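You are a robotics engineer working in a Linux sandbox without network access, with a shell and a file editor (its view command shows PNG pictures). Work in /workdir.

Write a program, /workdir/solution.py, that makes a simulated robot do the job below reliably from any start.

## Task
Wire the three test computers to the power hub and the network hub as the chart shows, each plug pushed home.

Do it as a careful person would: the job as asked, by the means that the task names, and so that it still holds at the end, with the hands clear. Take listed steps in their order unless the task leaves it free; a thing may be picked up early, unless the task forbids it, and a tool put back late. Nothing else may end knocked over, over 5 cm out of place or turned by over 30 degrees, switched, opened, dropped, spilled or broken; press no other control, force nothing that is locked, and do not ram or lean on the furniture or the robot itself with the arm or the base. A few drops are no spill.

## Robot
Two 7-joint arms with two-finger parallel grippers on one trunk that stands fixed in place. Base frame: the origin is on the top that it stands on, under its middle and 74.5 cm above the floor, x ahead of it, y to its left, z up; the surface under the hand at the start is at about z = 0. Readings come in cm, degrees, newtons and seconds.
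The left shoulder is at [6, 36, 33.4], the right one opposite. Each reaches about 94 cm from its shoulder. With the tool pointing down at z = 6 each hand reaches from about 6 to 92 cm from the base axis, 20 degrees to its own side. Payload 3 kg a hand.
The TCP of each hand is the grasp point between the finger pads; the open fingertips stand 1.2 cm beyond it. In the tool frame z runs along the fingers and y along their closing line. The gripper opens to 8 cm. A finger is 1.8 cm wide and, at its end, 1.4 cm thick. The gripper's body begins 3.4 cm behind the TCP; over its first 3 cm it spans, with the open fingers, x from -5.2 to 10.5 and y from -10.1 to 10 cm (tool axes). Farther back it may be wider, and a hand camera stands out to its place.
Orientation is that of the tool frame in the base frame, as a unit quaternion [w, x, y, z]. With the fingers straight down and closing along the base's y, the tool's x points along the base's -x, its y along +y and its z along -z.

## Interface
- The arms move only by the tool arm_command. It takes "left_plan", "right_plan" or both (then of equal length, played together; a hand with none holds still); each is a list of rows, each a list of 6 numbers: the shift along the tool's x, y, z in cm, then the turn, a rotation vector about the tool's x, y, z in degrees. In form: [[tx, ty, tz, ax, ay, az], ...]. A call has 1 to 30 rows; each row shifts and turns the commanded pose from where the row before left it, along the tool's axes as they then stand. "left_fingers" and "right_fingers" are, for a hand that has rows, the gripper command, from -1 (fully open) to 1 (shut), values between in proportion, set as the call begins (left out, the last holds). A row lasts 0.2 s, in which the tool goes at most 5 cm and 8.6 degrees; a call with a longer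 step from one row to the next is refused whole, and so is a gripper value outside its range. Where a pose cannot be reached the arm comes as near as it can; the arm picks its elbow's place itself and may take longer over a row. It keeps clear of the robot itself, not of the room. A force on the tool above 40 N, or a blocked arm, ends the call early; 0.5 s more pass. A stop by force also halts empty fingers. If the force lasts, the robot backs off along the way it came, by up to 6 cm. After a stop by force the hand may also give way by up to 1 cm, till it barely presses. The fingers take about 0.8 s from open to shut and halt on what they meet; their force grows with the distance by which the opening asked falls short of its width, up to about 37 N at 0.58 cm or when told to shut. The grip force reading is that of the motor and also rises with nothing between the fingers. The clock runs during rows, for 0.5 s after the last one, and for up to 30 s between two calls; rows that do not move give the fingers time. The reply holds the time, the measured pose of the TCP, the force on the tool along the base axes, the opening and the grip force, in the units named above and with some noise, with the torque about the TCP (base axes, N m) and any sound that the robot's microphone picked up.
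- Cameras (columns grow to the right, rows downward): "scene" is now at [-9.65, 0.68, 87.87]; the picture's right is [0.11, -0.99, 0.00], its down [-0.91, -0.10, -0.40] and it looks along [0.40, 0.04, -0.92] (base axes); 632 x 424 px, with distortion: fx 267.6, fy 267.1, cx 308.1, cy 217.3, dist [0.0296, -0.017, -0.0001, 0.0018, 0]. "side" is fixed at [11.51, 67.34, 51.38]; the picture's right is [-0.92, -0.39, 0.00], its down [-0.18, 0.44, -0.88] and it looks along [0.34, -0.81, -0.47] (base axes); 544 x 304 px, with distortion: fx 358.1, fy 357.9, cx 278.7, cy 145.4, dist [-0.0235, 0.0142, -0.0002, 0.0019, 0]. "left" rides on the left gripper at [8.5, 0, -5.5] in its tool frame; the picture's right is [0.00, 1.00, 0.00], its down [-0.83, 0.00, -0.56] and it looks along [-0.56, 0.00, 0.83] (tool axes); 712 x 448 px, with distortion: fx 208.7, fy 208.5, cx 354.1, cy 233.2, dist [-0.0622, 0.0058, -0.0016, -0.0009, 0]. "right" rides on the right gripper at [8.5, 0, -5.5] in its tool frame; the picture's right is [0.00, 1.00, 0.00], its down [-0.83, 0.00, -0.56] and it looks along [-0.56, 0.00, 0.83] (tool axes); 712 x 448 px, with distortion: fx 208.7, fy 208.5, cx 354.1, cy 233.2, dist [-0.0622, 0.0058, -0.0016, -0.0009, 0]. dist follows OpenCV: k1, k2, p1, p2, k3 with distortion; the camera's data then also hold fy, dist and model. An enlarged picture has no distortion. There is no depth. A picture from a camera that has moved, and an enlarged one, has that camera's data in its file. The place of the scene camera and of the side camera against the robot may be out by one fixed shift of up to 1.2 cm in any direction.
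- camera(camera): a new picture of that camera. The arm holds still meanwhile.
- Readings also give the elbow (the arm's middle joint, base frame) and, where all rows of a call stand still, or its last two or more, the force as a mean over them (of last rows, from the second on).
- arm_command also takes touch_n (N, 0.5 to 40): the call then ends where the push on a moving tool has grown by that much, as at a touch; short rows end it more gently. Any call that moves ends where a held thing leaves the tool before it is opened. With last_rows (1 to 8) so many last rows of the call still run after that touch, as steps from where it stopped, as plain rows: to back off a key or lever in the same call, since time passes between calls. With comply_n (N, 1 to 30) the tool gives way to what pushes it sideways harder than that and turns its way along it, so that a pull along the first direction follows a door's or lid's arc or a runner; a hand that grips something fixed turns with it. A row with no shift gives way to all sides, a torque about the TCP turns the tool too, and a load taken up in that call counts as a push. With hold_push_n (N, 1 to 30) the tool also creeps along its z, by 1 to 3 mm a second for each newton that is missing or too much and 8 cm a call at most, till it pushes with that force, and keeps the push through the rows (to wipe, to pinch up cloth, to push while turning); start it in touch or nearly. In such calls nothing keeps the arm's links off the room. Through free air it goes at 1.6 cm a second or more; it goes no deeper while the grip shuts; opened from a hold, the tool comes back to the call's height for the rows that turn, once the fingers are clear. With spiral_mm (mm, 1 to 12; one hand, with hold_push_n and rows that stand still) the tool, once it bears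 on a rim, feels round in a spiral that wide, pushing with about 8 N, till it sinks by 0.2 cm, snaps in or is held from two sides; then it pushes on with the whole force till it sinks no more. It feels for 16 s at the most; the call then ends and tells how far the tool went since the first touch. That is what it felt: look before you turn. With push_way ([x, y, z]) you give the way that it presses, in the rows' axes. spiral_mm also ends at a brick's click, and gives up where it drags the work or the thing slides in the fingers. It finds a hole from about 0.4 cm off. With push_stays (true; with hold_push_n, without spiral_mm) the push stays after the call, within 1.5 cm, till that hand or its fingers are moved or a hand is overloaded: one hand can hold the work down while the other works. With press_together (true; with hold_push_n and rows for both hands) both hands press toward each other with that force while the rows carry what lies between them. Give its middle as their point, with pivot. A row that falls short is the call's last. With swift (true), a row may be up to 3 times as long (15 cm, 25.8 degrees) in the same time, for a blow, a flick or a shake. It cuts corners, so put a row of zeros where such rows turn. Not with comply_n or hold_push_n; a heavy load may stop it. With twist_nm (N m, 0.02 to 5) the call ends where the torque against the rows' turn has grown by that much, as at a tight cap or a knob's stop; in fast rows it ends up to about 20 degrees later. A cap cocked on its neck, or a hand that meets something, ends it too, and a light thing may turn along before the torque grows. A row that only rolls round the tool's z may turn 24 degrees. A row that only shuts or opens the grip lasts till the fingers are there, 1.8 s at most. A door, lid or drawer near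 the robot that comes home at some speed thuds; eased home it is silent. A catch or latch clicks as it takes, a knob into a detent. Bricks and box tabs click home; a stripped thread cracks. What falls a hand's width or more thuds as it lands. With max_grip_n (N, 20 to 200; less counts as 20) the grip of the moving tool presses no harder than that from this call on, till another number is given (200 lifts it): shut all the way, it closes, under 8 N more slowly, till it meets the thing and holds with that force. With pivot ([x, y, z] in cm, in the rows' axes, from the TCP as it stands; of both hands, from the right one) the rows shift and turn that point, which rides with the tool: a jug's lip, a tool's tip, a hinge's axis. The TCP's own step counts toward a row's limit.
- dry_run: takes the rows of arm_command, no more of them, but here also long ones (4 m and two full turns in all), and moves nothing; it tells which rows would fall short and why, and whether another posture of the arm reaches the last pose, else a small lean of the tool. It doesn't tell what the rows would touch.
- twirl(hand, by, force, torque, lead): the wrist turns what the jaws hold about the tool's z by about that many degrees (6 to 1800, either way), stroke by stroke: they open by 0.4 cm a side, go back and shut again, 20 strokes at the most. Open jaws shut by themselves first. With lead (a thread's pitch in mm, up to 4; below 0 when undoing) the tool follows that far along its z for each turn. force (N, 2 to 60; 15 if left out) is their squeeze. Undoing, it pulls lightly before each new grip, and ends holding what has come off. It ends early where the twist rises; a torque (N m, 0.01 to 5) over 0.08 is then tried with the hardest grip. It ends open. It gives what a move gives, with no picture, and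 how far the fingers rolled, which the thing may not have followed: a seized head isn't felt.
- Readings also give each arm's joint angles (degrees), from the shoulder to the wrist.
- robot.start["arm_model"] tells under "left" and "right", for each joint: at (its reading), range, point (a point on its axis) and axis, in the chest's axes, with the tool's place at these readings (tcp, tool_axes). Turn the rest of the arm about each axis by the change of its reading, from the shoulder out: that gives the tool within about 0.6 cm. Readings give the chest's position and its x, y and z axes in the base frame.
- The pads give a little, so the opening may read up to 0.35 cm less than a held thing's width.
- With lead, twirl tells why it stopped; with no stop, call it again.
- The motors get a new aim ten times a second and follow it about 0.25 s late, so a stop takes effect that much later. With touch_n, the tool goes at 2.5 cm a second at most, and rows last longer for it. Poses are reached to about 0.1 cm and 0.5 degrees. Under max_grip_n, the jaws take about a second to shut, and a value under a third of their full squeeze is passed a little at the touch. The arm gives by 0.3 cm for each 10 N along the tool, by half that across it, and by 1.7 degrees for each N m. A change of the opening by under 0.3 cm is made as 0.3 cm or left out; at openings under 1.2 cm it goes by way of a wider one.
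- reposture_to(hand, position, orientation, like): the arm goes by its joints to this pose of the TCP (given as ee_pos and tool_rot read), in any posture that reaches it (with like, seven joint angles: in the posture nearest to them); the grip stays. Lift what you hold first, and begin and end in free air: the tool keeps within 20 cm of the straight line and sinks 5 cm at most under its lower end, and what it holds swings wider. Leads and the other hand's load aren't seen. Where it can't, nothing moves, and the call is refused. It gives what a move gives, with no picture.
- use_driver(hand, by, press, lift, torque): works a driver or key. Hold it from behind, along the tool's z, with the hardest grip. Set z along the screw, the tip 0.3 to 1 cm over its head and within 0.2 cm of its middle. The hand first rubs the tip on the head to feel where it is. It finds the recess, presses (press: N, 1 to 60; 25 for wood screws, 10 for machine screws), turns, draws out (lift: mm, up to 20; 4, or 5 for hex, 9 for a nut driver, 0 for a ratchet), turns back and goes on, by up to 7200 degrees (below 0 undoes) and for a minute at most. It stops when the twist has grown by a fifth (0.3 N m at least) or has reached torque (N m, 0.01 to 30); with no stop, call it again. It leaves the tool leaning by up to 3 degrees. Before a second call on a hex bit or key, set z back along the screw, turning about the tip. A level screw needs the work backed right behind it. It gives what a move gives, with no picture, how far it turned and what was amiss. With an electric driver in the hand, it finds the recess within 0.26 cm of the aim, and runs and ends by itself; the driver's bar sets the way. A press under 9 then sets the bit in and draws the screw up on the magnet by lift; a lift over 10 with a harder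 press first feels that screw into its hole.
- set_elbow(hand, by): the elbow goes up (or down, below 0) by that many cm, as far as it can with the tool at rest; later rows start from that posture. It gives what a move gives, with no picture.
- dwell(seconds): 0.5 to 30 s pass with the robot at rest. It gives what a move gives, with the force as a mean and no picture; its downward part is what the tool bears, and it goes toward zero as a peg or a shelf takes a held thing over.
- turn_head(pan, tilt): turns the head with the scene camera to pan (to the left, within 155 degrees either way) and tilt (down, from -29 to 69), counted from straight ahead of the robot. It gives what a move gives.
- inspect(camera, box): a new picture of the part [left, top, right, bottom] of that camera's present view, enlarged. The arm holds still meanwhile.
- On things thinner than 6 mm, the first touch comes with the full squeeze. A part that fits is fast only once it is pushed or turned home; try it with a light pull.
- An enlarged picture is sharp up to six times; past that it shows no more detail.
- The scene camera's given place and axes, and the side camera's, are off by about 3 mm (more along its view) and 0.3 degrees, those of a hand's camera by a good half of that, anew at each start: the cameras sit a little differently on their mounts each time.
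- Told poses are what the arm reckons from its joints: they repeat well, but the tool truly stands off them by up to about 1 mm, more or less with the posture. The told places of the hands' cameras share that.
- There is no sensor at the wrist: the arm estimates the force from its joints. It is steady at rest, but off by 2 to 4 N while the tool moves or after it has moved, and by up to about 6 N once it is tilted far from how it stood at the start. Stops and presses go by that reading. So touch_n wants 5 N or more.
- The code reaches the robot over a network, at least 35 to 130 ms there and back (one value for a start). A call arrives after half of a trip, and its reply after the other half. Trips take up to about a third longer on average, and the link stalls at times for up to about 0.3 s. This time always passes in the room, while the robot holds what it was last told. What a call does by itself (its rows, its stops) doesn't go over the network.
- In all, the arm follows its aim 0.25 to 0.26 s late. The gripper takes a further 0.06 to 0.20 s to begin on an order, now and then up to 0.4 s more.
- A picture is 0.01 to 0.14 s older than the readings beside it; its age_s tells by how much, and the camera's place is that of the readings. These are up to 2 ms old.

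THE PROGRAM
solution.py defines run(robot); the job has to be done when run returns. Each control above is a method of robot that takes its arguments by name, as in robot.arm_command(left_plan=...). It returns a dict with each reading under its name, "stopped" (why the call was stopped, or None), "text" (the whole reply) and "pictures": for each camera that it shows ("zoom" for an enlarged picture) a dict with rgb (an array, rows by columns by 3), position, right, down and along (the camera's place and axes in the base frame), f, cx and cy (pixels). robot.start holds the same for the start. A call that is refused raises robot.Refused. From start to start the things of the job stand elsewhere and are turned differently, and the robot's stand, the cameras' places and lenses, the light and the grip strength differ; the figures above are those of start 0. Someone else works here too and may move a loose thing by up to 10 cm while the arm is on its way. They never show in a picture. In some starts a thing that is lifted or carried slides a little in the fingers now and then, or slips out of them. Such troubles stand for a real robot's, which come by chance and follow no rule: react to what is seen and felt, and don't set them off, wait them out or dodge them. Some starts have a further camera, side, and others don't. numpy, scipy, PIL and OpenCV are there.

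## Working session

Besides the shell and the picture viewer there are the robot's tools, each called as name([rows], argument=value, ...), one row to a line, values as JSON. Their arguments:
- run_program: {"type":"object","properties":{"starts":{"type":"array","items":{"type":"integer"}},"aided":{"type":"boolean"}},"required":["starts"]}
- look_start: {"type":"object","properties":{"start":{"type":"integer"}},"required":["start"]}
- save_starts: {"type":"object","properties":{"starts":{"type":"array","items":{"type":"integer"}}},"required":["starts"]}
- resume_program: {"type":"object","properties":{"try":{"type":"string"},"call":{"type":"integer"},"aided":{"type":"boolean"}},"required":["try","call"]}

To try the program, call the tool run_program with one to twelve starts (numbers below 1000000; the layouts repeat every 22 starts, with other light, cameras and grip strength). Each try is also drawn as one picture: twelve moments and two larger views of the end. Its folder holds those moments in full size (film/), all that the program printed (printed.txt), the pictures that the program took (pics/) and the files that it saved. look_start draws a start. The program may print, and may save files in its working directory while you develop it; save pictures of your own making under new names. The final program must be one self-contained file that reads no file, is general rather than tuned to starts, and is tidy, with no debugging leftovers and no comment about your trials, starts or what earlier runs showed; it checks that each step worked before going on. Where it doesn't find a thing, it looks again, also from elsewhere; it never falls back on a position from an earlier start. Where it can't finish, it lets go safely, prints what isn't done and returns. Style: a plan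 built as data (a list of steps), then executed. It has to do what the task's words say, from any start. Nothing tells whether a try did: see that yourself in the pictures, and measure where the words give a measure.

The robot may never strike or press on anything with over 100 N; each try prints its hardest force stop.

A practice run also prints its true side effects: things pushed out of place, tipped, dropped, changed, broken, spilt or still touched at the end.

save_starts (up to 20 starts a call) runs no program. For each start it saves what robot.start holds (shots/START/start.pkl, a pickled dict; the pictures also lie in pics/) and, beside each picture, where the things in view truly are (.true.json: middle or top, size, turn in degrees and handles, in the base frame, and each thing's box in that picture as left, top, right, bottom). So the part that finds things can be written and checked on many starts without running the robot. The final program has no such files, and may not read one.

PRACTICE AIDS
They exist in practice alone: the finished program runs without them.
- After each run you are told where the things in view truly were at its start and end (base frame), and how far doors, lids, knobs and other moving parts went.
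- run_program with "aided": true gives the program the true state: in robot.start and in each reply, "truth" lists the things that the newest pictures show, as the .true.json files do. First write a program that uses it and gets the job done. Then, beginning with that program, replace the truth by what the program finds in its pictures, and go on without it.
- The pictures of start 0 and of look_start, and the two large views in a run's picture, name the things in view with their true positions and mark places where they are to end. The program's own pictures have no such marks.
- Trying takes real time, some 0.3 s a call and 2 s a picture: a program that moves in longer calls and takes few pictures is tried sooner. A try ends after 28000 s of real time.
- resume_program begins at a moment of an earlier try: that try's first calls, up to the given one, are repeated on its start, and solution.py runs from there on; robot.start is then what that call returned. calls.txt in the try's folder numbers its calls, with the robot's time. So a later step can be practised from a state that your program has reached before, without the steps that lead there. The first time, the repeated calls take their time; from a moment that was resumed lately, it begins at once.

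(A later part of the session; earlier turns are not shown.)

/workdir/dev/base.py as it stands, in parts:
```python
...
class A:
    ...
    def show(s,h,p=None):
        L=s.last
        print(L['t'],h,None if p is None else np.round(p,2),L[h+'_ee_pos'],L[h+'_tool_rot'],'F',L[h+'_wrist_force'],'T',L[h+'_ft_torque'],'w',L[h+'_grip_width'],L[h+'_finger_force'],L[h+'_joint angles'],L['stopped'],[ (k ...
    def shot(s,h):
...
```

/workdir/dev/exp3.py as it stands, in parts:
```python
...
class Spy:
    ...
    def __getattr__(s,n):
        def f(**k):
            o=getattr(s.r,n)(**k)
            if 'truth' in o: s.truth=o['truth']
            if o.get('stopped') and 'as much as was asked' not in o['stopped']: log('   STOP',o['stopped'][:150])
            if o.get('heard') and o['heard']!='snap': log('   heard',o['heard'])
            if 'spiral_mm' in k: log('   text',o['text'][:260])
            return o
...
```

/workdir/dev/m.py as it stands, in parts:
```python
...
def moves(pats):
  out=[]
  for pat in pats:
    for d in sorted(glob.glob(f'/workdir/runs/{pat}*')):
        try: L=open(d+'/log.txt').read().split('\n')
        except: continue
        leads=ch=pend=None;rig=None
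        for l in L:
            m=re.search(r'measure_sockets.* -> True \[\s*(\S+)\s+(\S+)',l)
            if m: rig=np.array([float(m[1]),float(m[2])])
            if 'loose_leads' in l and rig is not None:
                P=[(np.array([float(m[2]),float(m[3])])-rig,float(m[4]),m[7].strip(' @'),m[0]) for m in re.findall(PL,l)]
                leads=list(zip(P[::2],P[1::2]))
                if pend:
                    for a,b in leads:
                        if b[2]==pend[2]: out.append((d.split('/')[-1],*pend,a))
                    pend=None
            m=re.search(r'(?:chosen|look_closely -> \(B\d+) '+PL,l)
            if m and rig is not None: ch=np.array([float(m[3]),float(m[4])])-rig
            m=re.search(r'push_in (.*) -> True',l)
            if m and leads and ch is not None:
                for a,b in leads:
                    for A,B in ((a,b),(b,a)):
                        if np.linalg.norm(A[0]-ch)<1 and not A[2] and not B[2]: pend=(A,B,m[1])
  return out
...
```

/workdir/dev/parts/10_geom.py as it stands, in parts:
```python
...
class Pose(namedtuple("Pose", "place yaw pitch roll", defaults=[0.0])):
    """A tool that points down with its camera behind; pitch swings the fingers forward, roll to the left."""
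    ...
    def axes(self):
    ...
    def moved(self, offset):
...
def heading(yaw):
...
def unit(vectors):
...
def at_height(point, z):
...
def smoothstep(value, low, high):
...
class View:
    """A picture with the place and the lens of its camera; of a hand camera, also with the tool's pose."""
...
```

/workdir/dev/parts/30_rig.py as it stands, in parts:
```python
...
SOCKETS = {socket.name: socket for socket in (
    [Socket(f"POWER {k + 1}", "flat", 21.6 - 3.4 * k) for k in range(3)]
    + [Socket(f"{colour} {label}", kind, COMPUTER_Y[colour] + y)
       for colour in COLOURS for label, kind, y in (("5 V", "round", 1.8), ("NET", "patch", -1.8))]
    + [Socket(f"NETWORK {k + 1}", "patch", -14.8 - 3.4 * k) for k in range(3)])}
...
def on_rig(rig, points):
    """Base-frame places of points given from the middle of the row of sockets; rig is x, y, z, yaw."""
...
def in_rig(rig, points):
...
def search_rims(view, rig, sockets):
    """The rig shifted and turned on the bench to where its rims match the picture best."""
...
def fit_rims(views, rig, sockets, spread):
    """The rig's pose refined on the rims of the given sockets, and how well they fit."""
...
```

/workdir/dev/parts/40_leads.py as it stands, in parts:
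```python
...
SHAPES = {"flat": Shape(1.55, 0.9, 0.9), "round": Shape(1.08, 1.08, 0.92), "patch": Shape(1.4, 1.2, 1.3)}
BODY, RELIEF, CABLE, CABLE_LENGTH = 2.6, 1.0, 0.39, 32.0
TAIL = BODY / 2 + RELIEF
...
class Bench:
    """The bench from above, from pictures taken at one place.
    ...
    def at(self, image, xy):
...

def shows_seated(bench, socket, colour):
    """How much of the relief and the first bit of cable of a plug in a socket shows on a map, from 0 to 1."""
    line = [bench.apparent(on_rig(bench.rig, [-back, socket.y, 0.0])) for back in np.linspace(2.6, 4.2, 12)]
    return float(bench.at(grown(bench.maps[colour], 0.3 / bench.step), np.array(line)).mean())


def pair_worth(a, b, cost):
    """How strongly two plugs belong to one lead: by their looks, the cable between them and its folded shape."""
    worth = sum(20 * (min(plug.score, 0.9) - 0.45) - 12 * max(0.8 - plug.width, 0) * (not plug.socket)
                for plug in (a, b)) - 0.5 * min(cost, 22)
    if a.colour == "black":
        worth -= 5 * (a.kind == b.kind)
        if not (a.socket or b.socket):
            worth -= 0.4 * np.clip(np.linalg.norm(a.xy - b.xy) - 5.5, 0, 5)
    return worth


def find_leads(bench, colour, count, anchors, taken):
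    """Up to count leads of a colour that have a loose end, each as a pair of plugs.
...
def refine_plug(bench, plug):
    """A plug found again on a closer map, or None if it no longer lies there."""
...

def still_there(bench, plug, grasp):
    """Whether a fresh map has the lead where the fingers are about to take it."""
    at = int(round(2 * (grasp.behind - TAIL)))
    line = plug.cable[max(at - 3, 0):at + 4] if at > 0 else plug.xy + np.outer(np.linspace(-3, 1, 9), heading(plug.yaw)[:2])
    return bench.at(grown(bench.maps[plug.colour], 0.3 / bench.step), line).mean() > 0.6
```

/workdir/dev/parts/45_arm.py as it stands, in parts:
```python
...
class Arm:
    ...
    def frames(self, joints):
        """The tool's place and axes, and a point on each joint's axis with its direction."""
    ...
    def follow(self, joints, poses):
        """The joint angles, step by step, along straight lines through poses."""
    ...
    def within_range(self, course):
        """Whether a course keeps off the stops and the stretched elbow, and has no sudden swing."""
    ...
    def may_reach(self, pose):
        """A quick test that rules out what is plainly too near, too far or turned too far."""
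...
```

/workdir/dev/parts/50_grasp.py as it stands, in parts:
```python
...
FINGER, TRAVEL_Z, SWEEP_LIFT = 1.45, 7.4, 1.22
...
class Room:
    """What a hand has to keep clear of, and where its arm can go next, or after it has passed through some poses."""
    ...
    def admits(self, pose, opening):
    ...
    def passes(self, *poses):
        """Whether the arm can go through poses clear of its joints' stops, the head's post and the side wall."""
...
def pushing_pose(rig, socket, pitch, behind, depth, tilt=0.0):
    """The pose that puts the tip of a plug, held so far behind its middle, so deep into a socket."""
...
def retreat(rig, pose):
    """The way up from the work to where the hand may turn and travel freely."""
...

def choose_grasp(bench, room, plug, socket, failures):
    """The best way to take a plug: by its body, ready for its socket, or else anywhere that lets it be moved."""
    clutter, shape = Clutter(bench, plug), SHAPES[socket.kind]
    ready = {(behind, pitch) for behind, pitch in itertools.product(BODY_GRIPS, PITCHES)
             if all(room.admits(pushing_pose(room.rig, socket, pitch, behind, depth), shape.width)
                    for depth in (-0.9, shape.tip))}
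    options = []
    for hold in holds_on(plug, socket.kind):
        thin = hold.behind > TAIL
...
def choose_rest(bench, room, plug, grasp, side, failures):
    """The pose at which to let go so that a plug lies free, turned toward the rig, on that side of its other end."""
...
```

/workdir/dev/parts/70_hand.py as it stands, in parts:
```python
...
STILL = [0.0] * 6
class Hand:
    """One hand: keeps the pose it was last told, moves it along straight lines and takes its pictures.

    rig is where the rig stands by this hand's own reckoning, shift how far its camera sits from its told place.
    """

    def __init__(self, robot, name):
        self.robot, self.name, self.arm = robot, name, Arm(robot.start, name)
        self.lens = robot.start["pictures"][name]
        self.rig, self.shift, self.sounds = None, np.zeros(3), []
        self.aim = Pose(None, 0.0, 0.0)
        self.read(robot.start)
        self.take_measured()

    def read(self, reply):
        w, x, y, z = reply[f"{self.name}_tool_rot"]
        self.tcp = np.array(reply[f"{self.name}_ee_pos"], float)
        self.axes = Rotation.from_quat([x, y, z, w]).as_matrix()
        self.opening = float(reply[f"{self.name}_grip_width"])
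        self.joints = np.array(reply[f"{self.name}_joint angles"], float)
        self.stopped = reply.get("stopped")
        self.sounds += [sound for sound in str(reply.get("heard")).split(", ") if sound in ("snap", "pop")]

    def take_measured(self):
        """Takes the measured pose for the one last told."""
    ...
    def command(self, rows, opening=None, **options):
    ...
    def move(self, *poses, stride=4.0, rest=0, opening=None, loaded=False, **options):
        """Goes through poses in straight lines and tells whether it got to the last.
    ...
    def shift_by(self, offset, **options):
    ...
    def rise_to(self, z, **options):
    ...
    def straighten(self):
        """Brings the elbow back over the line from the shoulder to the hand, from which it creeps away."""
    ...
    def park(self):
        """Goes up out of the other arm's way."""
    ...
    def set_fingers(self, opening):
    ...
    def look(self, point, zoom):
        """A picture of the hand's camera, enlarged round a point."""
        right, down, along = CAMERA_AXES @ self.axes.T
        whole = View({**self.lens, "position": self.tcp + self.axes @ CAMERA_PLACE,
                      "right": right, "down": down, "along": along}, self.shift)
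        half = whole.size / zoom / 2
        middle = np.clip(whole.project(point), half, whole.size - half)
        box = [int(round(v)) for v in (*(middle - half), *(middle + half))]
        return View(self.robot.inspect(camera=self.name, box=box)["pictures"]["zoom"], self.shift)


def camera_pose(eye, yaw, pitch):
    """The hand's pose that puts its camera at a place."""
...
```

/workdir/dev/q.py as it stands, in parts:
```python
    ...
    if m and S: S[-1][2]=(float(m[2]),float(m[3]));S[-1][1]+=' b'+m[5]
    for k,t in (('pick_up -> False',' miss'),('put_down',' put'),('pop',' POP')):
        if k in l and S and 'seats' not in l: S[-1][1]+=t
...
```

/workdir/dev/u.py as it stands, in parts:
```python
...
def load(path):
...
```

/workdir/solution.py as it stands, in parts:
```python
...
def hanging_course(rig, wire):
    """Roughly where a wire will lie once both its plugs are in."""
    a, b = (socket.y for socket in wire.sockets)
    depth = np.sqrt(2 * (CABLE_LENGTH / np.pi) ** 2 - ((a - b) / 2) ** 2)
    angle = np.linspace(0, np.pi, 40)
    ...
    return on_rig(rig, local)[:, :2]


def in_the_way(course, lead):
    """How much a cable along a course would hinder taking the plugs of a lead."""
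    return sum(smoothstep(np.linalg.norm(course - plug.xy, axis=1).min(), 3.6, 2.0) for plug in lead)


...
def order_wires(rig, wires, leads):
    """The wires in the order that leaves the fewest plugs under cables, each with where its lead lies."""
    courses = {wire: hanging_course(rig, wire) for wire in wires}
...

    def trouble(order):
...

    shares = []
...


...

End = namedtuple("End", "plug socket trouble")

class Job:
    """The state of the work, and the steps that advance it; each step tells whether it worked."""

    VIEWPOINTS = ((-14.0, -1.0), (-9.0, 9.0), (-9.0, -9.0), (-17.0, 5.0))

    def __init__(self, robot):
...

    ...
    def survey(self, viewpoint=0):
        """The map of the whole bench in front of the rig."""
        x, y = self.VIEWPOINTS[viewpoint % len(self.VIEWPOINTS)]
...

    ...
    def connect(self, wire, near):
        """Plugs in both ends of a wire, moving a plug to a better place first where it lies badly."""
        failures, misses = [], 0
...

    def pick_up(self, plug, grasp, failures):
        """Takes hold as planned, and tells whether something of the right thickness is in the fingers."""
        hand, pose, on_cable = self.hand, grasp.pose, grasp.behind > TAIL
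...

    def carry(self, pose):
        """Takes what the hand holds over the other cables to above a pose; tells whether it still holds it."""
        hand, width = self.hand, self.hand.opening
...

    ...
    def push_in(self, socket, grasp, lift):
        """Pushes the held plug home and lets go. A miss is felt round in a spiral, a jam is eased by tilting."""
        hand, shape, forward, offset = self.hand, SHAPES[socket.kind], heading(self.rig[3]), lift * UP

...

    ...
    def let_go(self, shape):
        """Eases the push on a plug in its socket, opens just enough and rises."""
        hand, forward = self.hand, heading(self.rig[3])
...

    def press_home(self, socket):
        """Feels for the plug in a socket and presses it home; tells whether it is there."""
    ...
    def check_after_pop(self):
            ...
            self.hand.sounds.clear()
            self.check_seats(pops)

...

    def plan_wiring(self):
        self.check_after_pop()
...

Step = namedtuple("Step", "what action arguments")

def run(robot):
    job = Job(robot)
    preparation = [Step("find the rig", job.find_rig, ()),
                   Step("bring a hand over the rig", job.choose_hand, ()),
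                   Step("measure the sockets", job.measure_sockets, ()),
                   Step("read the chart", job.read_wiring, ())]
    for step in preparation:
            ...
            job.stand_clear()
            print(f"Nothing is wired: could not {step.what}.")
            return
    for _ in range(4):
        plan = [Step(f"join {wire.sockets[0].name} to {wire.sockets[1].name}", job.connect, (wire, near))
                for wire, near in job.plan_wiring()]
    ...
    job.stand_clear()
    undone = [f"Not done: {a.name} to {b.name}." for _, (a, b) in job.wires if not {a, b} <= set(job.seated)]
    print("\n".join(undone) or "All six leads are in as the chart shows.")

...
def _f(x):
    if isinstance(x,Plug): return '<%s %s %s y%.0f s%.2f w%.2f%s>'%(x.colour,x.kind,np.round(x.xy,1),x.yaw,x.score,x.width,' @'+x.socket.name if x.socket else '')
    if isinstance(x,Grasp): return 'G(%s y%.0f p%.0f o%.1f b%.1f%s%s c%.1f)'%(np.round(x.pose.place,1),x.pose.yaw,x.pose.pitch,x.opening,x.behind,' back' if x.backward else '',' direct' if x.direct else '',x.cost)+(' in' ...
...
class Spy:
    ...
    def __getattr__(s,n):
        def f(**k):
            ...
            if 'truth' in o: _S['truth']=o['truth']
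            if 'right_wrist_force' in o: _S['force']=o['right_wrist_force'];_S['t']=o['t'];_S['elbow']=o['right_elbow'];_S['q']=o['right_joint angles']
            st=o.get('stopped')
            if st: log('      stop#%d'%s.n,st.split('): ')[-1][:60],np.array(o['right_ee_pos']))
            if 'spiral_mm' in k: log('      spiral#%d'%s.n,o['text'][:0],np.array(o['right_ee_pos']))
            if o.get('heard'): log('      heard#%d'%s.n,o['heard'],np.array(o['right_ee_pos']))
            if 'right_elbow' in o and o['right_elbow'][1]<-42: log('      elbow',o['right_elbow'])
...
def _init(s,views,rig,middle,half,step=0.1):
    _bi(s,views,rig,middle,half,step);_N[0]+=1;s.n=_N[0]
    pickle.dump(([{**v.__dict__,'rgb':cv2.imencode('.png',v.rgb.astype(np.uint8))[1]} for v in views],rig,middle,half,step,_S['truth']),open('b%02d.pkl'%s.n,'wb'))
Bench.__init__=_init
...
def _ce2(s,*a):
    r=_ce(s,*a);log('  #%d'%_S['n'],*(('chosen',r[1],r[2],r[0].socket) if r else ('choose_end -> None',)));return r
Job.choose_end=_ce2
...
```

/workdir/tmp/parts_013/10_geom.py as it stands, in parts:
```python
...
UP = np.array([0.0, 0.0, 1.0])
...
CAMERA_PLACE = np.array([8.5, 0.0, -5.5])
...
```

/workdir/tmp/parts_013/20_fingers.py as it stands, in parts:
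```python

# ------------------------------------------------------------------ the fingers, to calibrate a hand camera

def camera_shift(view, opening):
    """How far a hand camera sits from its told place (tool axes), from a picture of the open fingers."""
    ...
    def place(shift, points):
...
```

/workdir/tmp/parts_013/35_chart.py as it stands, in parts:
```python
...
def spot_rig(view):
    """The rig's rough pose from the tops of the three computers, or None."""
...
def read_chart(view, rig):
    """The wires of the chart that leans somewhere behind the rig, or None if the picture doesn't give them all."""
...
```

```bash
cd /workdir; cat > dev/parts/80_job.py <<'E'


# ------------------------------------------------------------------ the order of the wires

End = namedtuple("End", "plug socket trouble")


def side_of(wire, socket):
    """1 for the left socket of a wire, -1 for the right one."""
    return np.sign(2 * socket.y - sum(end.y for end in wire.sockets))


def match_ends(rig, wire, lead):
    """The plugs of a loose lead with their sockets, and the trouble of moving each one first, least first.

    The first move should open the fold of the lead a little, and not cross the other end.
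    """
    across = {plug: in_rig(rig, at_height(plug.xy, 0.0))[1] for plug in lead}
    if wire.colour == "black":
        pairs = zip(sorted(lead, key=lambda plug: -plug.width), sorted(wire.sockets, key=lambda socket: socket.kind))
    else:
        pairs = zip(sorted(lead, key=across.get), sorted(wire.sockets, key=lambda socket: socket.y))
    ends = []
    for plug, socket in pairs:
        gap = (socket.y - across[plug.partner]) * side_of(wire, socket)
        ends.append(End(plug, socket, 0.4 * max(3 - gap, 0) + 0.05 * max(gap - 10, 0) + 0.15 * max(gap - 24, 0)))
    return sorted(ends, key=lambda end: end.trouble)


def hanging_course(rig, wire):
    """Roughly where a wire will lie once both its plugs are in."""
    a, b = (socket.y for socket in wire.sockets)
    depth = np.sqrt(2 * (CABLE_LENGTH / np.pi) ** 2 - ((a - b) / 2) ** 2)
    angle = np.linspace(0, np.pi, 40)
    local = np.stack([-BODY - RELIEF - depth * np.sin(angle), (a + b) / 2 + (a - b) / 2 * np.cos(angle), 0 * angle], 1)
    return on_rig(rig, local)[:, :2]


def in_the_way(course, lead):
    """How much a cable along a course would hinder taking the plugs of a lead."""
    return sum(smoothstep(np.linalg.norm(course - plug.xy, axis=1).min(), 3.6, 2.0) for plug in lead)


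def hooking(rig, wire, ends):
    """How much a wire would be dragged aside by plugs that lie in its loop and belong outside it."""
    low, high = sorted(socket.y for socket in wire.sockets)
    inside = [end for end in ends if low - 1 < in_rig(rig, at_height(end.plug.xy, 0.0))[1] < high + 1]
    return sum((max(low - end.socket.y, end.socket.y - high, 0.0) / 8) ** 2 for end in inside)


def middle_of(lead):
    return (lead[0].xy + lead[1].xy) / 2


def order_wires(rig, wires, leads):
    """The wires in the order that leaves the fewest plugs under cables, each with where its lead lies."""
    ends = {(wire, lead): match_ends(rig, wire, lead) for wire in wires for lead in leads if wire.colour == lead[0].colour}
    before = {}
    for (wire, lead), (other, later) in itertools.permutations(ends, 2):
        lying = np.concatenate([plug.cable[:33] for plug in later] + [[plug.xy for plug in later]])
        before[(wire, lead), (other, later)] = (in_the_way(hanging_course(rig, wire), later) + 1.5 * in_the_way(lying, lead)
                                                + hooking(rig, wire, ends[other, later]))

    def trouble(order):
        order = [item for item in order if item[1]]
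        return sum(map(before.get, itertools.combinations(order, 2))) + sum(ends[item][0].trouble for item in order)

    shares = []
    for colour in sorted({wire.colour for wire in wires}):
        own = [wire for wire in wires if wire.colour == colour]
        found = ([lead for lead in leads if lead[0].colour == colour] + [None] * len(own))[:len(own)]
        shares.append([list(zip(own, share)) for share in itertools.permutations(found)])
    best = min((order for share in itertools.product(*shares) for order in itertools.permutations(sum(share, []))),
               key=trouble)
    return [(wire, lead and middle_of(lead)) for wire, lead in sorted(best, key=lambda item: item[1] is not None)]


# ------------------------------------------------------------------ the job

class Job:
    """The state of the work, and the steps that advance it; each step tells whether it worked.

    One hand works at a time while the other is parked. Each suits the side of the bench away from its shoulder.
    """

    VIEWPOINTS = ((-14.0, -1.0), (-9.0, 9.0), (-9.0, -9.0), (-17.0, 5.0))

    def __init__(self, robot):
        self.robot, self.sounds = robot, []
        self.hands = [Hand(robot, name, self.sounds) for name in ("right", "left")]
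        self.hand = self.wires = self.doubted = None
        self.seated, self.failures = {}, []

    @property
    def rig(self):
        return self.hand.rig

    @property
    def room(self):
        return Room(self.hand, self.seated)

    def over_rig(self, x, y, z, pitch=0.0):
        return Pose(at_height(on_rig(self.rig, [x, y, 0.0]), z), self.rig[3], pitch)

    def lookout(self, hand, viewpoint=0):
        """The pose from which a hand sees the whole bench in front of the rig."""
        x, y = self.VIEWPOINTS[viewpoint % len(self.VIEWPOINTS)]
        eye = at_height(on_rig(hand.rig, [x, y, 0.0]), 45.0)
        eye[1] = np.clip(eye[1], hand.arm.shoulder[1] - 54, hand.arm.shoulder[1] + 54)
        return camera_pose(eye, hand.rig[3], -25.0)

    def come_up(self, viewpoint=0):
        hand = self.hand
        low = [pose for pose in retreat(self.rig, hand.aim) if pose.place[2] > hand.aim.place[2]]
        hand.move(*low, self.lookout(hand, viewpoint), rest=1)
        hand.straighten()

    def use(self, hand):
        """Parks the working hand if it is the other one, and brings this one over the bench."""
        if hand is not self.hand:
            if self.hand:
                self.come_up()
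                self.hand.park()
            self.hand = hand
            self.come_up()

    # -------------------------------------------------------------- getting ready

    def find_rig(self):
        rig = spot_rig(View(self.robot.start["pictures"]["scene"]))
        for hand in self.hands:
            hand.park()
        for pan in (0.0, -30.0, 30.0):
            if rig is None:
                self.robot.turn_head(pan=pan, tilt=60.0)
                rig = spot_rig(View(self.robot.camera(camera="scene")["pictures"]["scene"]))
        for hand in self.hands:
            hand.rig = rig
        return rig is not None

    def measure_sockets(self):
        """Lets each hand measure the sockets for itself; one that can't takes no part in the work."""
        self.hands = [hand for hand in self.hands if self.calibrate(hand)]
        if self.hands:
            self.use(self.hands[-1])
        return bool(self.hands)

    def face_sockets(self, y, back, zoom, **fingers):
        """A picture of the sockets round a place in their row, or None where the arm doesn't get to."""
        for pitch in (0.0, -10.0, -20.0):
            pose = self.over_rig(-back - 0.08 * pitch, y, 10.0, pitch)
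            if self.hand.arm.may_reach(pose) and self.room.passes(pose, *retreat(self.rig, pose)):
                self.hand.move(pose, rest=2, **fingers)
                return self.hand.look(on_rig(self.rig, [0.0, y, 0.5]), zoom)
        return None

    def calibrate(self, hand):
        """Calibrates a hand's camera on its open fingers, then fits the rig to the rims of the sockets."""
        self.use(hand)
        middle = [socket for socket in SOCKETS.values() if abs(socket.y) < 11]
        for y, back in ((0.0, 3.0), (2.0, 4.5), (-3.0, 2.0), (4.0, 3.0)):
            view = self.face_sockets(y, back, 2.2, opening=8.0)
            shift = view and camera_shift(view, hand.opening)
            if shift is not None:
                hand.shift = shift
                view.eye = view.tcp + view.tool @ (CAMERA_PLACE + shift)
                rig, share = fit_rims([view], search_rims(view, self.rig, middle), middle, [1, 1, 1, 2])
                if share > 0.5:
                    views = [view, self.face_sockets(17.0, back, 3.0), self.face_sockets(-17.0, back, 3.0)]
                    rig, share = fit_rims(list(filter(None, views)), rig, list(SOCKETS.values()), [1, 1, 1, 2])
                if share > 0.5:
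                    hand.rig = rig
                    return True
        return False

    def read_wiring(self):
        for hand, (x, y, z) in itertools.product(self.hands[::-1], ((3, 0, 36), (0, 3, 33), (5, -3, 40), (-4, 0, 36))):
            pose = self.over_rig(x, y, z)
            if hand.arm.may_reach(pose):
                self.use(hand)
                hand.move(self.over_rig(-3.0, y, z), pose, rest=1)
                self.wires = read_chart(hand.look(on_rig(self.rig, [14.0, 0.0, 5.0]), 2.2), self.rig)
                if self.wires:
                    return True
        return False

    # -------------------------------------------------------------- looking

    def survey(self, viewpoint=0):
        """The map of the whole bench in front of the rig."""
        self.come_up(viewpoint)
        views = [self.hand.look(at_height(on_rig(self.rig, [-17.0, side, 0.0]), 0.0), 2.45) for side in (14.0, -14.0)]
        return Bench(views, self.rig, on_rig(self.rig, [-18.0, 0.0, 0.0]), (22.0, 42.0))

    def loose_leads(self, bench, colour):
        wires = [wire for wire in self.wires if wire.colour == colour and not self.joined(wire)]
        anchors = [socket for wire in wires for socket in wire.sockets if socket in self.seated]
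        return find_leads(bench, colour, len(wires), anchors, self.seated) if wires else []

    def joined(self, wire):
        return all(socket in self.seated for socket in wire.sockets)

    def close_pose(self, hand, plug):
        """The pose from which a hand best sees a plug from above, or None."""
        room, middle = Room(hand, self.seated, [self.lookout(hand)]), at_height(plug.xy - 1.5 * heading(plug.yaw)[:2], 21.0)
        away = unit(at_height(middle - hand.arm.shoulder, 0.0))
        options = sorted(itertools.product((0, 3, -3, 6, -6), (-25, -35, -12, 0), (0, 30, -30)),
                         key=lambda option: 0.3 * abs(option[0]) + 0.03 * abs(option[1] + 25) + 0.01 * abs(option[2]))
        poses = (camera_pose(middle + ahead * away, hand.rig[3] + yaw, pitch) for ahead, pitch, yaw in options)
        return next((pose for pose in poses if room.admits(pose, 8.0) and room.passes(pose)), None)

    def look_closely(self, pose, plug):
        """The map round a plug from above, and the plug on it; None for a plug that has gone."""
        middle = at_height(plug.xy - 1.5 * heading(plug.yaw)[:2], 0.0)
        self.hand.move(pose, rest=1)
        bench = Bench([self.hand.look(middle, 2.4)], self.rig, middle, (12.0, 14.0), 0.05)
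        return bench, refine_plug(bench, plug)

    # -------------------------------------------------------------- one wire

    def loose_ends(self, wire, leads, near):
        """The plugs that could go in next, each with its socket."""
        empty = [socket for socket in wire.sockets if socket not in self.seated]
        if len(empty) == 1:
            return [End(a, empty[0], 0.0) for a, b in leads if b.socket in wire.sockets]
        free = sorted((lead for lead in leads if not lead[1].socket),
                      key=lambda lead: 0 if near is None else np.linalg.norm(middle_of(lead) - near))
        return match_ends(self.rig, wire, free[0]) if free else []

    def choose_end(self, bench, ends):
        """Picks the end and the hand that suit best and looks closely; returns the end, its plug and the grasp."""
        options = []
        for end, hand in itertools.product(ends, self.hands):
            cramped = max(52 - np.linalg.norm(end.plug.xy - hand.arm.shoulder[:2]), 0.0)
            options.append((end.trouble + 0.03 * cramped + 0.4 * (hand is not self.hand), end, hand))
        ranked = []
        for trouble, end, hand in sorted(options, key=lambda option: option[0]):
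            pose = all(trouble < total for total, *_ in ranked) and self.close_pose(hand, end.plug)
            room = pose and Room(hand, self.seated, [self.lookout(hand), pose])
            grasp = room and choose_grasp(bench, room, end.plug, end.socket, self.failures)
            if grasp:
                ranked.append((trouble + grasp.cost, end, hand, pose))
        for _, end, hand, pose in sorted(ranked, key=lambda option: option[0]):
            self.use(hand)
            close, plug = self.look_closely(pose, end.plug)
            grasp = plug and choose_grasp(close, self.room, plug, end.socket, self.failures)
            if grasp:
                return end, plug, grasp
            self.come_up()
        return None

    def connect(self, wire, near):
        """Plugs in both ends of a wire, moving a plug to a better place first where it lies badly."""
        misses = 0
        for _ in range(10):
            self.check_after_pop()
            if self.joined(wire) or misses > len(self.VIEWPOINTS):
                break
            bench = self.survey(misses)
            choice = self.choose_end(bench, self.loose_ends(wire, self.loose_leads(bench, wire.colour), near))
            if not choice:
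                misses += 1
                continue
            end, plug, grasp = choice
            near = plug.partner.xy
            if not self.pick_up(plug, grasp):
                continue
            lift = self.hand.tcp[2] - grasp.pose.place[2] + grasp.lift
            fits = [socket for socket in sorted(wire.sockets, key=lambda socket: socket != end.socket)
                    if socket not in self.seated and grasp.direct
                    and abs(self.hand.opening + 0.07 - SHAPES[socket.kind].width) < 0.09]
            if grasp.leave:
                self.hand.move(grasp.leave, stride=0.6, touch_n=9.0)
            if fits and self.push_in(fits[0], grasp, lift):
                self.seated[fits[0]] = wire.colour
            else:
                self.failures += [] if grasp.direct else [plug.xy]
                rest = choose_rest(bench, self.room, end.plug, grasp, side_of(wire, end.socket), self.failures)
                self.put_down(rest or grasp.pose, 4.0 if grasp.behind > TAIL + 0.3 else TRAVEL_Z)
        return self.joined(wire)

    def pick_up(self, plug, grasp):
        """Takes hold as planned, and tells whether something of the right thickness is in the fingers."""
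        hand, pose, thin = self.hand, grasp.pose, grasp.behind > TAIL
        hand.move(pose.at(TRAVEL_Z + 1), opening=grasp.opening, rest=1)
        spot = at_height(pose.place, 0.5)
        if self.doubted is None or np.linalg.norm(plug.xy - self.doubted) > 0.5:
            if not still_there(Bench([hand.look(spot, 3.0)], self.rig, spot, (6.0, 6.0), 0.05), plug, grasp):
                self.doubted = plug.xy
                return False
        if grasp.entry:
            hand.move(grasp.entry.at(TRAVEL_Z), opening=0.0, rest=3)
            if hand.move(grasp.entry, stride=0.5, touch_n=9.0):
                hand.move(pose.moved(SWEEP_LIFT * UP), stride=0.4, touch_n=9.0)
            hand.set_fingers(grasp.opening)
        else:
            hand.move(pose.moved(3.8 * UP), stride=1.0)
        if not hand.stopped:
            hand.move(pose, stride=0.3, touch_n=9.0)
        if np.linalg.norm(hand.tcp - pose.place) < 0.45:
            hand.set_fingers(0.0)
            widest = 0.7 if thin else SHAPES["flat" if plug.colour == "black" else "patch"].width
            if (0.12 if thin else 0.7) < hand.opening < widest + 0.04:
                return True
            hand.set_fingers(grasp.opening)
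        self.failures.append(pose.place[:2])
        hand.rise_to(TRAVEL_Z, stride=1.0)
        return False

    def carry(self, pose, z=TRAVEL_Z):
        """Takes what the hand holds over the other cables to above a pose; tells whether it still holds it."""
        hand, width = self.hand, self.hand.opening
        hand.rise_to(z, stride=1.5)
        hand.move(pose.at(hand.aim.place[2]), stride=1.5, rest=1)
        return hand.opening > 0.6 * width

    def put_down(self, pose, z):
        hand = self.hand
        if hand.opening > 0.15 and self.carry(pose, z):
            hand.move(pose.moved(0.1 * UP), stride=0.5, touch_n=9.0)
        hand.set_fingers(hand.opening + 1.2)
        hand.rise_to(TRAVEL_Z, stride=2.0)

    def push_in(self, socket, grasp, lift):
        """Pushes the held plug home and lets go. A miss is felt round in a spiral, a jam is eased by tilting."""
        hand, shape, forward, offset = self.hand, SHAPES[socket.kind], heading(self.rig[3]), lift * UP

        def pose(depth, tilt=0.0):
            return pushing_pose(self.rig, socket, grasp.pose.pitch, grasp.behind, depth, tilt).moved(offset)

        def snapped():
            return self.sounds[heard:][-1:] == ["snap"]

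        if not self.carry(pose(-0.9)) or not hand.move(pose(-0.9), stride=0.5, touch_n=12.0):
            return False
        heard, width = len(self.sounds), hand.opening
        for tilt in (0.0, 6.0, -6.0, 12.0, -12.0):
            for _ in range(2):
                hand.move(pose(-0.7, tilt), stride=0.5, rest=2)
            hand.move(pose(shape.tip + 0.9, tilt), stride=0.2, touch_n=24.0, loaded=True)
            if not snapped():
                hand.shift_by(-0.1 * forward, loaded=True)
                hand.command([STILL] * 2, hold_push_n=25.0, spiral_mm=5.0, push_way=list(map(float, hand.axes.T @ forward)))
            if hand.stopped:
                hand.take_measured()
            if snapped():
                self.let_go(shape)
                return True
            miss = hand.tcp - pose(0.0, tilt).place
            depth = miss @ forward
            hand.shift_by(-(depth + 0.7) * forward, stride=0.4)
            if depth < 0.15 or hand.opening < 0.6 * width:
                break
            offset = offset + miss - depth * forward
        return False

    def let_go(self, shape):
        """Eases the push on a plug in its socket, opens just enough and rises."""
        hand, forward = self.hand, heading(self.rig[3])
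        hand.shift_by(((hand.tcp - hand.aim.place) @ forward) * forward, loaded=True)
        hand.set_fingers(shape.width + 0.45)
        hand.shift_by(4.0 * UP - 0.2 * forward, stride=1.0)

    # -------------------------------------------------------------- checking

    def press_home(self, socket):
        """Takes the plug in a socket and presses it home."""
        shape, forward = SHAPES[socket.kind], heading(self.rig[3])
        for hand, pitch in itertools.product(sorted(self.hands, key=lambda hand: hand is not self.hand), (4, -4, -10)):
            pose = pushing_pose(hand.rig, socket, pitch, 0.3, shape.tip)
            if Room(hand, self.seated, [self.lookout(hand)]).passes(pose.at(TRAVEL_Z + 2), pose):
                self.use(hand)
                hand.rise_to(TRAVEL_Z + 2)
                hand.move(pose.at(TRAVEL_Z + 2), opening=shape.width + 0.5, rest=2)
                if hand.move(pose, stride=0.3, touch_n=9.0):
                    hand.set_fingers(0.0)
                    if abs(hand.opening + 0.07 - shape.width) < 0.12:
                        hand.shift_by(1.4 * forward, stride=0.2, touch_n=20.0, loaded=True)
                return self.let_go(shape)

    def check_after_pop(self):
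        if "pop" in self.sounds:
            self.check_seats()

    def check_seats(self):
        """Looks which sockets have lost their plugs; if more were heard to come loose, presses all the others home."""
        pops, count = self.sounds.count("pop"), len(self.seated)
        self.sounds.clear()
        for y in (16.0, 0.0, -16.0):
            sockets = [socket for socket in self.seated if abs(socket.y - y) <= 8]
            for hand in sorted(self.hands, key=lambda hand: hand is not self.hand) if sockets else ():
                self.use(hand)
                hand.rise_to(TRAVEL_Z + 2)
                view = self.face_sockets(y, 3.0, 2.6, opening=8.0)
                if view:
                    for socket in sockets:
                        if stands_open(view, self.rig, socket):
                            del self.seated[socket]
                    break
        if count - len(self.seated) < pops:
            for socket in sorted(self.seated, key=lambda socket: socket.y):
                self.press_home(socket)

    # -------------------------------------------------------------- the end

    def plan_wiring(self):
        self.check_seats()
        if all(map(self.joined, self.wires)):
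            return []
        bench = self.survey()
        leads = [lead for colour in bench.maps for lead in self.loose_leads(bench, colour) if not lead[1].socket]
        return order_wires(self.rig, [wire for wire in self.wires if not self.joined(wire)], leads)

    def stand_clear(self):
        if self.hand:
            self.hand.set_fingers(max(self.hand.opening + 0.4, 1.9))
            self.come_up()


Step = namedtuple("Step", "what action arguments")


def run(robot):
    job = Job(robot)
    preparation = [Step("find the rig", job.find_rig, ()),
                   Step("measure the sockets", job.measure_sockets, ()),
                   Step("read the chart", job.read_wiring, ())]
    for step in preparation:
        if not step.action(*step.arguments):
            job.stand_clear()
            print(f"Nothing is wired: could not {step.what}.")
            return
    for _ in range(4):
        plan = [Step(f"join {wire.sockets[0].name} to {wire.sockets[1].name}", job.connect, (wire, near))
                for wire, near in job.plan_wiring()]
        if not plan:
            break
        for step in plan:
            step.action(*step.arguments)
    job.stand_clear()
    undone = [f"Not done: {a.name} to {b.name}." for _, (a, b) in job.wires if not {a, b} <= set(job.seated)]
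    print("\n".join(undone) or "All six leads are in as the chart shows.")
E
python - <<'E'
def sub(f,a,b):
    s=open(f).read();assert a in s,(f,a);open(f,'w').write(s.replace(a,b,1))
h='/workdir/dev/parts/70_hand.py'
sub(h,'def __init__(self, robot, name):','def __init__(self, robot, name, sounds):')
sub(h,'None, np.zeros(3), []','None, np.zeros(3), sounds')
sub(h,'''        self.sounds += [sound for sound in str(reply.get("heard")).split(", ") if sound in ("snap", "pop")]
''','''        self.listen(reply)

    def listen(self, reply):
        self.sounds += [sound for sound in str(reply.get("heard")).split(", ") if sound in ("snap", "pop")]
''')
sub(h,'''        return View(self.robot.inspect(camera=self.name, box=box)["pictures"]["zoom"], self.shift)''','''        reply = self.robot.inspect(camera=self.name, box=box)
        self.listen(reply)
        return View(reply["pictures"]["zoom"], self.shift)''')
l='/workdir/dev/parts/40_leads.py'
s=open(l).read();a=s.index('def shows_seated');b=s.index('def pair_worth');open(l,'w').write(s[:a]+s[b:])
sub(l,'''    at = int(round(2 * (grasp.behind - TAIL)))
    line = plug.cable[max(at - 3, 0):at + 4] if at > 0 else plug.xy + np.outer(np.linspace(-3, 1, 9), heading(plug.yaw)[:2])
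''','''    at = int(round(2 * (grasp.behind - TAIL)))
    body = plug.xy + np.outer(np.linspace(-3, 1, 9), heading(plug.yaw)[:2])
    line = plug.cable[max(at - 3, 0):at + 4] if at > 0 else body
''')
r='/workdir/dev/parts/30_rig.py'
open(r,'a').write('''
def stands_open(view, rig, socket):
    """Whether the rim of a socket shows, as it does only without a plug."""
    return fit_rims([view], rig, [socket], [0.03, 0.03, 0.03, 0.01])[1] > 0.5
''')
E
cat > dev/harness.py <<'E'


# ---- development harness
import pickle,time as _time
_LOG=open('log.txt','w');_N=[0];_S={'t':0,'truth':None,'n':0,'h':'right','q':{}}
def _f(x):
    if isinstance(x,Plug): return '<%s %s %s y%.0f s%.2f w%.2f%s>'%(x.colour,x.kind,np.round(x.xy,1),x.yaw,x.score,x.width,' @'+x.socket.name if x.socket else '')
    if isinstance(x,Grasp): return 'G(%s y%.0f p%.0f r%.0f o%.1f b%.1f%s%s c%.1f)'%(np.round(x.pose.place,1),*x.pose[1:],x.opening,x.behind,' back' if x.backward else '',' direct' if x.direct else '',x.cost)+(' in'+str(np.round((x.entry.place-x.pose.place)[:2],1)) if x.entry else '')+(' leave' if x.leave else '')
    if isinstance(x,Pose): return 'P(%s y%.0f p%.0f r%.0f)'%(np.round(x.place,1),*x[1:])
    if isinstance(x,Socket): return x.name
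    if isinstance(x,Hand): return x.name
    if isinstance(x,Wire): return x.sockets[0].name+'-'+x.sockets[1].name
    if isinstance(x,Bench): return 'B%02d'%x.n
    if isinstance(x,(tuple,list)): return '('+' '.join(map(_f,x))+')'
    if isinstance(x,np.ndarray): return np.array2string(np.round(x,2),suppress_small=True)
    if isinstance(x,float): return '%.2f'%x
    return str(x)
def log(*a): print(*map(_f,a),file=_LOG,flush=True)
class Spy:
    def __init__(s,r): s.r=r;s.start=r.start;s.Refused=r.Refused;s.n=0
    def __getattr__(s,n):
        def f(**k):
            o=getattr(s.r,n)(**k);s.n+=1;_S['n']=s.n
            h=_S['h']='left' if 'left_plan' in k or 'left' in (k.get('hand'),k.get('camera')) else 'right'
            if 'truth' in o: _S['truth']=o['truth']
            if h+'_wrist_force' not in o: return o
            _S['force']=o[h+'_wrist_force'];_S['torque']=o[h+'_ft_torque'];_S['t']=o['t'];p=np.array(o[h+'_ee_pos'])
            st=o.get('stopped')
            if st and not (o.get('heard')=='snap' and 'as was asked' in st): log('      stop#%d'%s.n,st.split('): ')[-1][:60].replace('the force on the tool changed by as much as was asked; the c','touch'),p)
            if 'spiral_mm' in k: log('      spiral#%d'%s.n,p)
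            if o.get('heard'): log('      heard#%d'%s.n,o['heard'],p)
            if o['right_elbow'][1]<-44: log('      elbow',o['right_elbow'])
            return o
        return f
def _wrap(owner,name,args=lambda a:(),after=lambda a,r:(r,)):
    fn=getattr(owner,name) if owner else globals()[name]
    def g(*a,**k):
        r=fn(*a,**k);log('  #%d'%_S['n'],name,*args(a),'->',*after(a,r));return r
    setattr(owner,name,g) if owner else globals().__setitem__(name,g)
_bi=Bench.__init__
def _keep(views): return [{**v.__dict__,'rgb':cv2.imencode('.png',v.rgb.astype(np.uint8))[1]} for v in views]
def _init(s,views,rig,middle,half,step=0.1):
    _bi(s,views,rig,middle,half,step);_N[0]+=1;s.n=_N[0]
    pickle.dump((_keep(views),rig,middle,half,step,_S['truth']),open('b%02d.pkl'%s.n,'wb'))
Bench.__init__=_init
_wrap(Job,'calibrate',lambda a:a[1:],lambda a,r:(r,a[1].rig,a[1].shift))
_wrap(Job,'plan_wiring')
_ce=Job.choose_end
def _ce2(s,*a):
    r=_ce(s,*a);log('  #%d'%_S['n'],*(('chosen',r[1],r[2],r[0].socket,s.hand) if r else ('choose_end -> None',)))
    if r and _S['truth']:
        T=[t for t in _S['truth'] if 'plug' in t['name'] and np.linalg.norm(np.array(t['centre'][:2])-r[1].xy)<1.2]
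        if T: log('      truth',{k:v for k,v in T[0].items() if k not in('name','box','corners')})
    return r
Job.choose_end=_ce2
_mv=Hand.move
def _mv2(s,*poses,**k):
    q=s.arm.follow(s.joints,[s.aim,*poses])[-1];r=_mv(s,*poses,**k)
    e=np.linalg.norm(s.arm.frames(q)[2][3]-s.arm.frames(s.joints)[2][3])
    if not s.stopped and (e>3 or not r): log('      jump#%d'%_S['n'],r,e,np.round(q),np.round(s.joints),poses[-1])
    return r
Hand.move=_mv2
_so=stands_open
def stands_open(view,rig,socket):
    x=fit_rims([view],rig,[socket],[0.03,0.03,0.03,0.01])[1]
    if x>0.3: log('      rim',socket,x)
    return _so(view,rig,socket)
_wrap(Job,'press_home',lambda a:a[1:])
_wrap(Job,'check_seats',lambda a:a[1:],lambda a,r:(len(a[0].seated),))
_wrap(Job,'loose_leads',lambda a:a[1:])
_wrap(Job,'look_closely')
_wrap(None,'choose_grasp',lambda a:(a[0],'L' if a[1].arm.side>0 else 'R'))
_wrap(None,'still_there',lambda a:a[:1])
_wrap(Job,'pick_up',after=lambda a,r:(r,a[0].hand.opening,a[0].hand.tcp[2]-a[2].pose.place[2]))
_wrap(Job,'put_down',lambda a:a[1:],lambda a,r:())
_wrap(Job,'push_in',lambda a:a[1:2])
_wrap(Job,'connect',lambda a:a[1:2],lambda a,r:(r,'t=%.0f cpu=%.0f'%(_S['t'],_time.process_time()),'\n'))
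_run=run
def run(robot): _run(Spy(robot))
E
cat > dev/s.py <<'E'
import sys,re,glob
for pat in sys.argv[1:]:
  for d in sorted(glob.glob(f'/workdir/runs/{pat}*')):
    L=open(d+'/log.txt').read().split('\n');print('==',d.split('/')[-1],open(d+'/printed.txt').read().strip()[-200:].replace('\n',' '))
    n={'in':0,'sweep':0,'roll':0,'spiral':0};look='';t='';stops=[];sp=0
    for l in L:
        s=re.sub(r'\s+',' ',l.strip()).replace('[ ','[').replace(' ]',']')
        if 'chosen' in s: look=s.split('chosen ')[1];stops=[];sp=0
        if 'touch [' in s: stops.append(s.split('touch ')[1].split()[-1].rstrip(']'))
        if 'pick_up' in s: n['sweep']+=' in[' in look;n['roll']+=not re.search(' r-?0 ',look)
        if 'spiral#' in s: n['spiral']+=1;sp+=1;continue
        if 'push_in' in s and 'True' in s:
            n['in']+=1
            if sp: print(' ',s.split()[0],'spirals',sp,'|',look)
        if 'connect' in s: t=s.split('-> ')[1]
        if re.search('pick_up -> False|put_down|push_in.*False|unroll',s): print(' ',s[:70],*stops[-1:],'|',look)
        elif re.search(r'pop|blocked|limit|connect.*False|press_home|elbow|jump|rim|None\)|thud|error|choose_end -> None|calibrate.*False|left the',s) and 'plan_wiring' not in s: print(' ',s[:170])
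    print('  ',n,t)
E
dev/build.sh; cat > tmp/k6.py <<'E'
import sys,time;sys.path.insert(0,'/workdir/dev')
from b import *
S=pickle.load(open('/workdir/shots/6/start.pkl','rb'))
class R:
    start=S
job=Job(R());b=bench('013_start6',27)
for h in job.hands:
    h.rig=b.rig;p=Pose(h.arm.shoulder+[40,0,40],0,30);c=h.arm.follow(h.joints,[h.aim,p]);print(c[-1].round(),h.arm.within_range(c));h.joints=c[-1];h.aim=p
    c=h.arm.follow(h.joints,[h.aim,job.lookout(h)]);print(c[-1].round(),h.arm.within_range(c))
seated={SOCKETS[k]:1 for k in ('red NET','blue NET','NETWORK 3')};job.seated=seated
L=find_leads(b,'red',1,[SOCKETS['red NET']],seated)+find_leads(b,'yellow',1,[],seated)
for p in (L[0][0],*L[1]):
  for h in job.hands:
    t=time.time();cp=job.close_pose(h,p);g=cp and choose_grasp(b,Room(h,seated,[job.lookout(h),cp]),p,SOCKETS['NETWORK 1'],[]);print(p.xy,round(p.yaw),h.name,cp,g and g[:7],round(time.time()-t,1))
E
python tmp/k6.py
```

```text
1595 solution.py
[  1. -33.  -1. 100.  -1.  83.   1.] True
[ 11. -13.  23. 125.  18.  89.  28.] True
[  9. -33.  -5. 100.  -5.  83.   4.] True
[ 23.   8.  27. 104.  16.  86.  47.] True
[ 36.769 -28.989] -82 right Pose(place=array([ 41.943, -27.505,  12.423]), yaw=np.float64(-0.020797388784988827), pitch=-25, roll=0.0) (Pose(place=array([ 36.471, -28.379,   1.911]), yaw=np.float64(-72.12393611282086), pitch=-10, roll=np.float64(10.0)), np.float64(2.5977755988261504), 0.7, False, True, 1.9555921879996514, np.float64(0.35578563261208757)) 0.5
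[ 36.769 -28.989] -82 left Pose(place=array([ 41.943, -27.505,  12.423]), yaw=np.float64(-0.020797388784988827), pitch=-25, roll=0.0) (Pose(place=array([ 36.541, -28.802,   1.808]), yaw=np.float64(-82.12393611282086), pitch=4, roll=np.float64(10.0)), np.float64(2.258656240449073), 0.0, False, True, 0.9790257099456255, np.float64(0.3263419033152085)) 0.2
[ 35.749 -32.675] 15 right Pose(place=array([ 39.682, -33.073,  12.423]), yaw=np.float64(-0.020797388784988827), pitch=-25, roll=0.0) (Pose(place=array([ 35.091, -32.855,   1.453]), yaw=np.float64(15.314673935472513), pitch=-10, roll=np.float64(-0.0)), np.float64(2.25), 0.7, False, True, 0.7478590765300905, np.float64(0.0)) 0.2
[ 35.749 -32.675] 15 left Pose(place=array([ 38.962, -30.383,  12.423]), yaw=np.float64(29.979202611215012), pitch=-25, roll=0.0) (Pose(place=array([ 34.865, -32.917,   1.378]), yaw=np.float64(15.314673935472513), pitch=4, roll=np.float64(-0.0)), np.float64(2.25), 0.7, False, True, 0.4678590765300905, np.float64(0.0)) 0.2
[ 37.335 -36.52 ] 20 right Pose(place=array([ 41.307, -37.04 ,  12.423]), yaw=np.float64(-0.020797388784988827), pitch=-25, roll=0.0) (Pose(place=array([ 37.257, -36.548,   1.378]), yaw=np.float64(20.200216275673824), pitch=-4, roll=np.float64(-0.0)), np.float64(2.25), 0.0, False, True, 0.2051447591406177, np.float64(0.0)) 0.2
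[ 37.335 -36.52 ] 20 left Pose(place=array([ 40.587, -34.35 ,  12.423]), yaw=np.float64(29.979202611215012), pitch=-25, roll=0.0) (Pose(place=array([ 36.857, -36.61 ,   1.559]), yaw=np.float64(40.200216275673824), pitch=-22, roll=np.float64(-0.0)), np.float64(2.994995303145441), 0.7, False, True, 1.7788469113977532, np.float64(0.0)) 0.2
```

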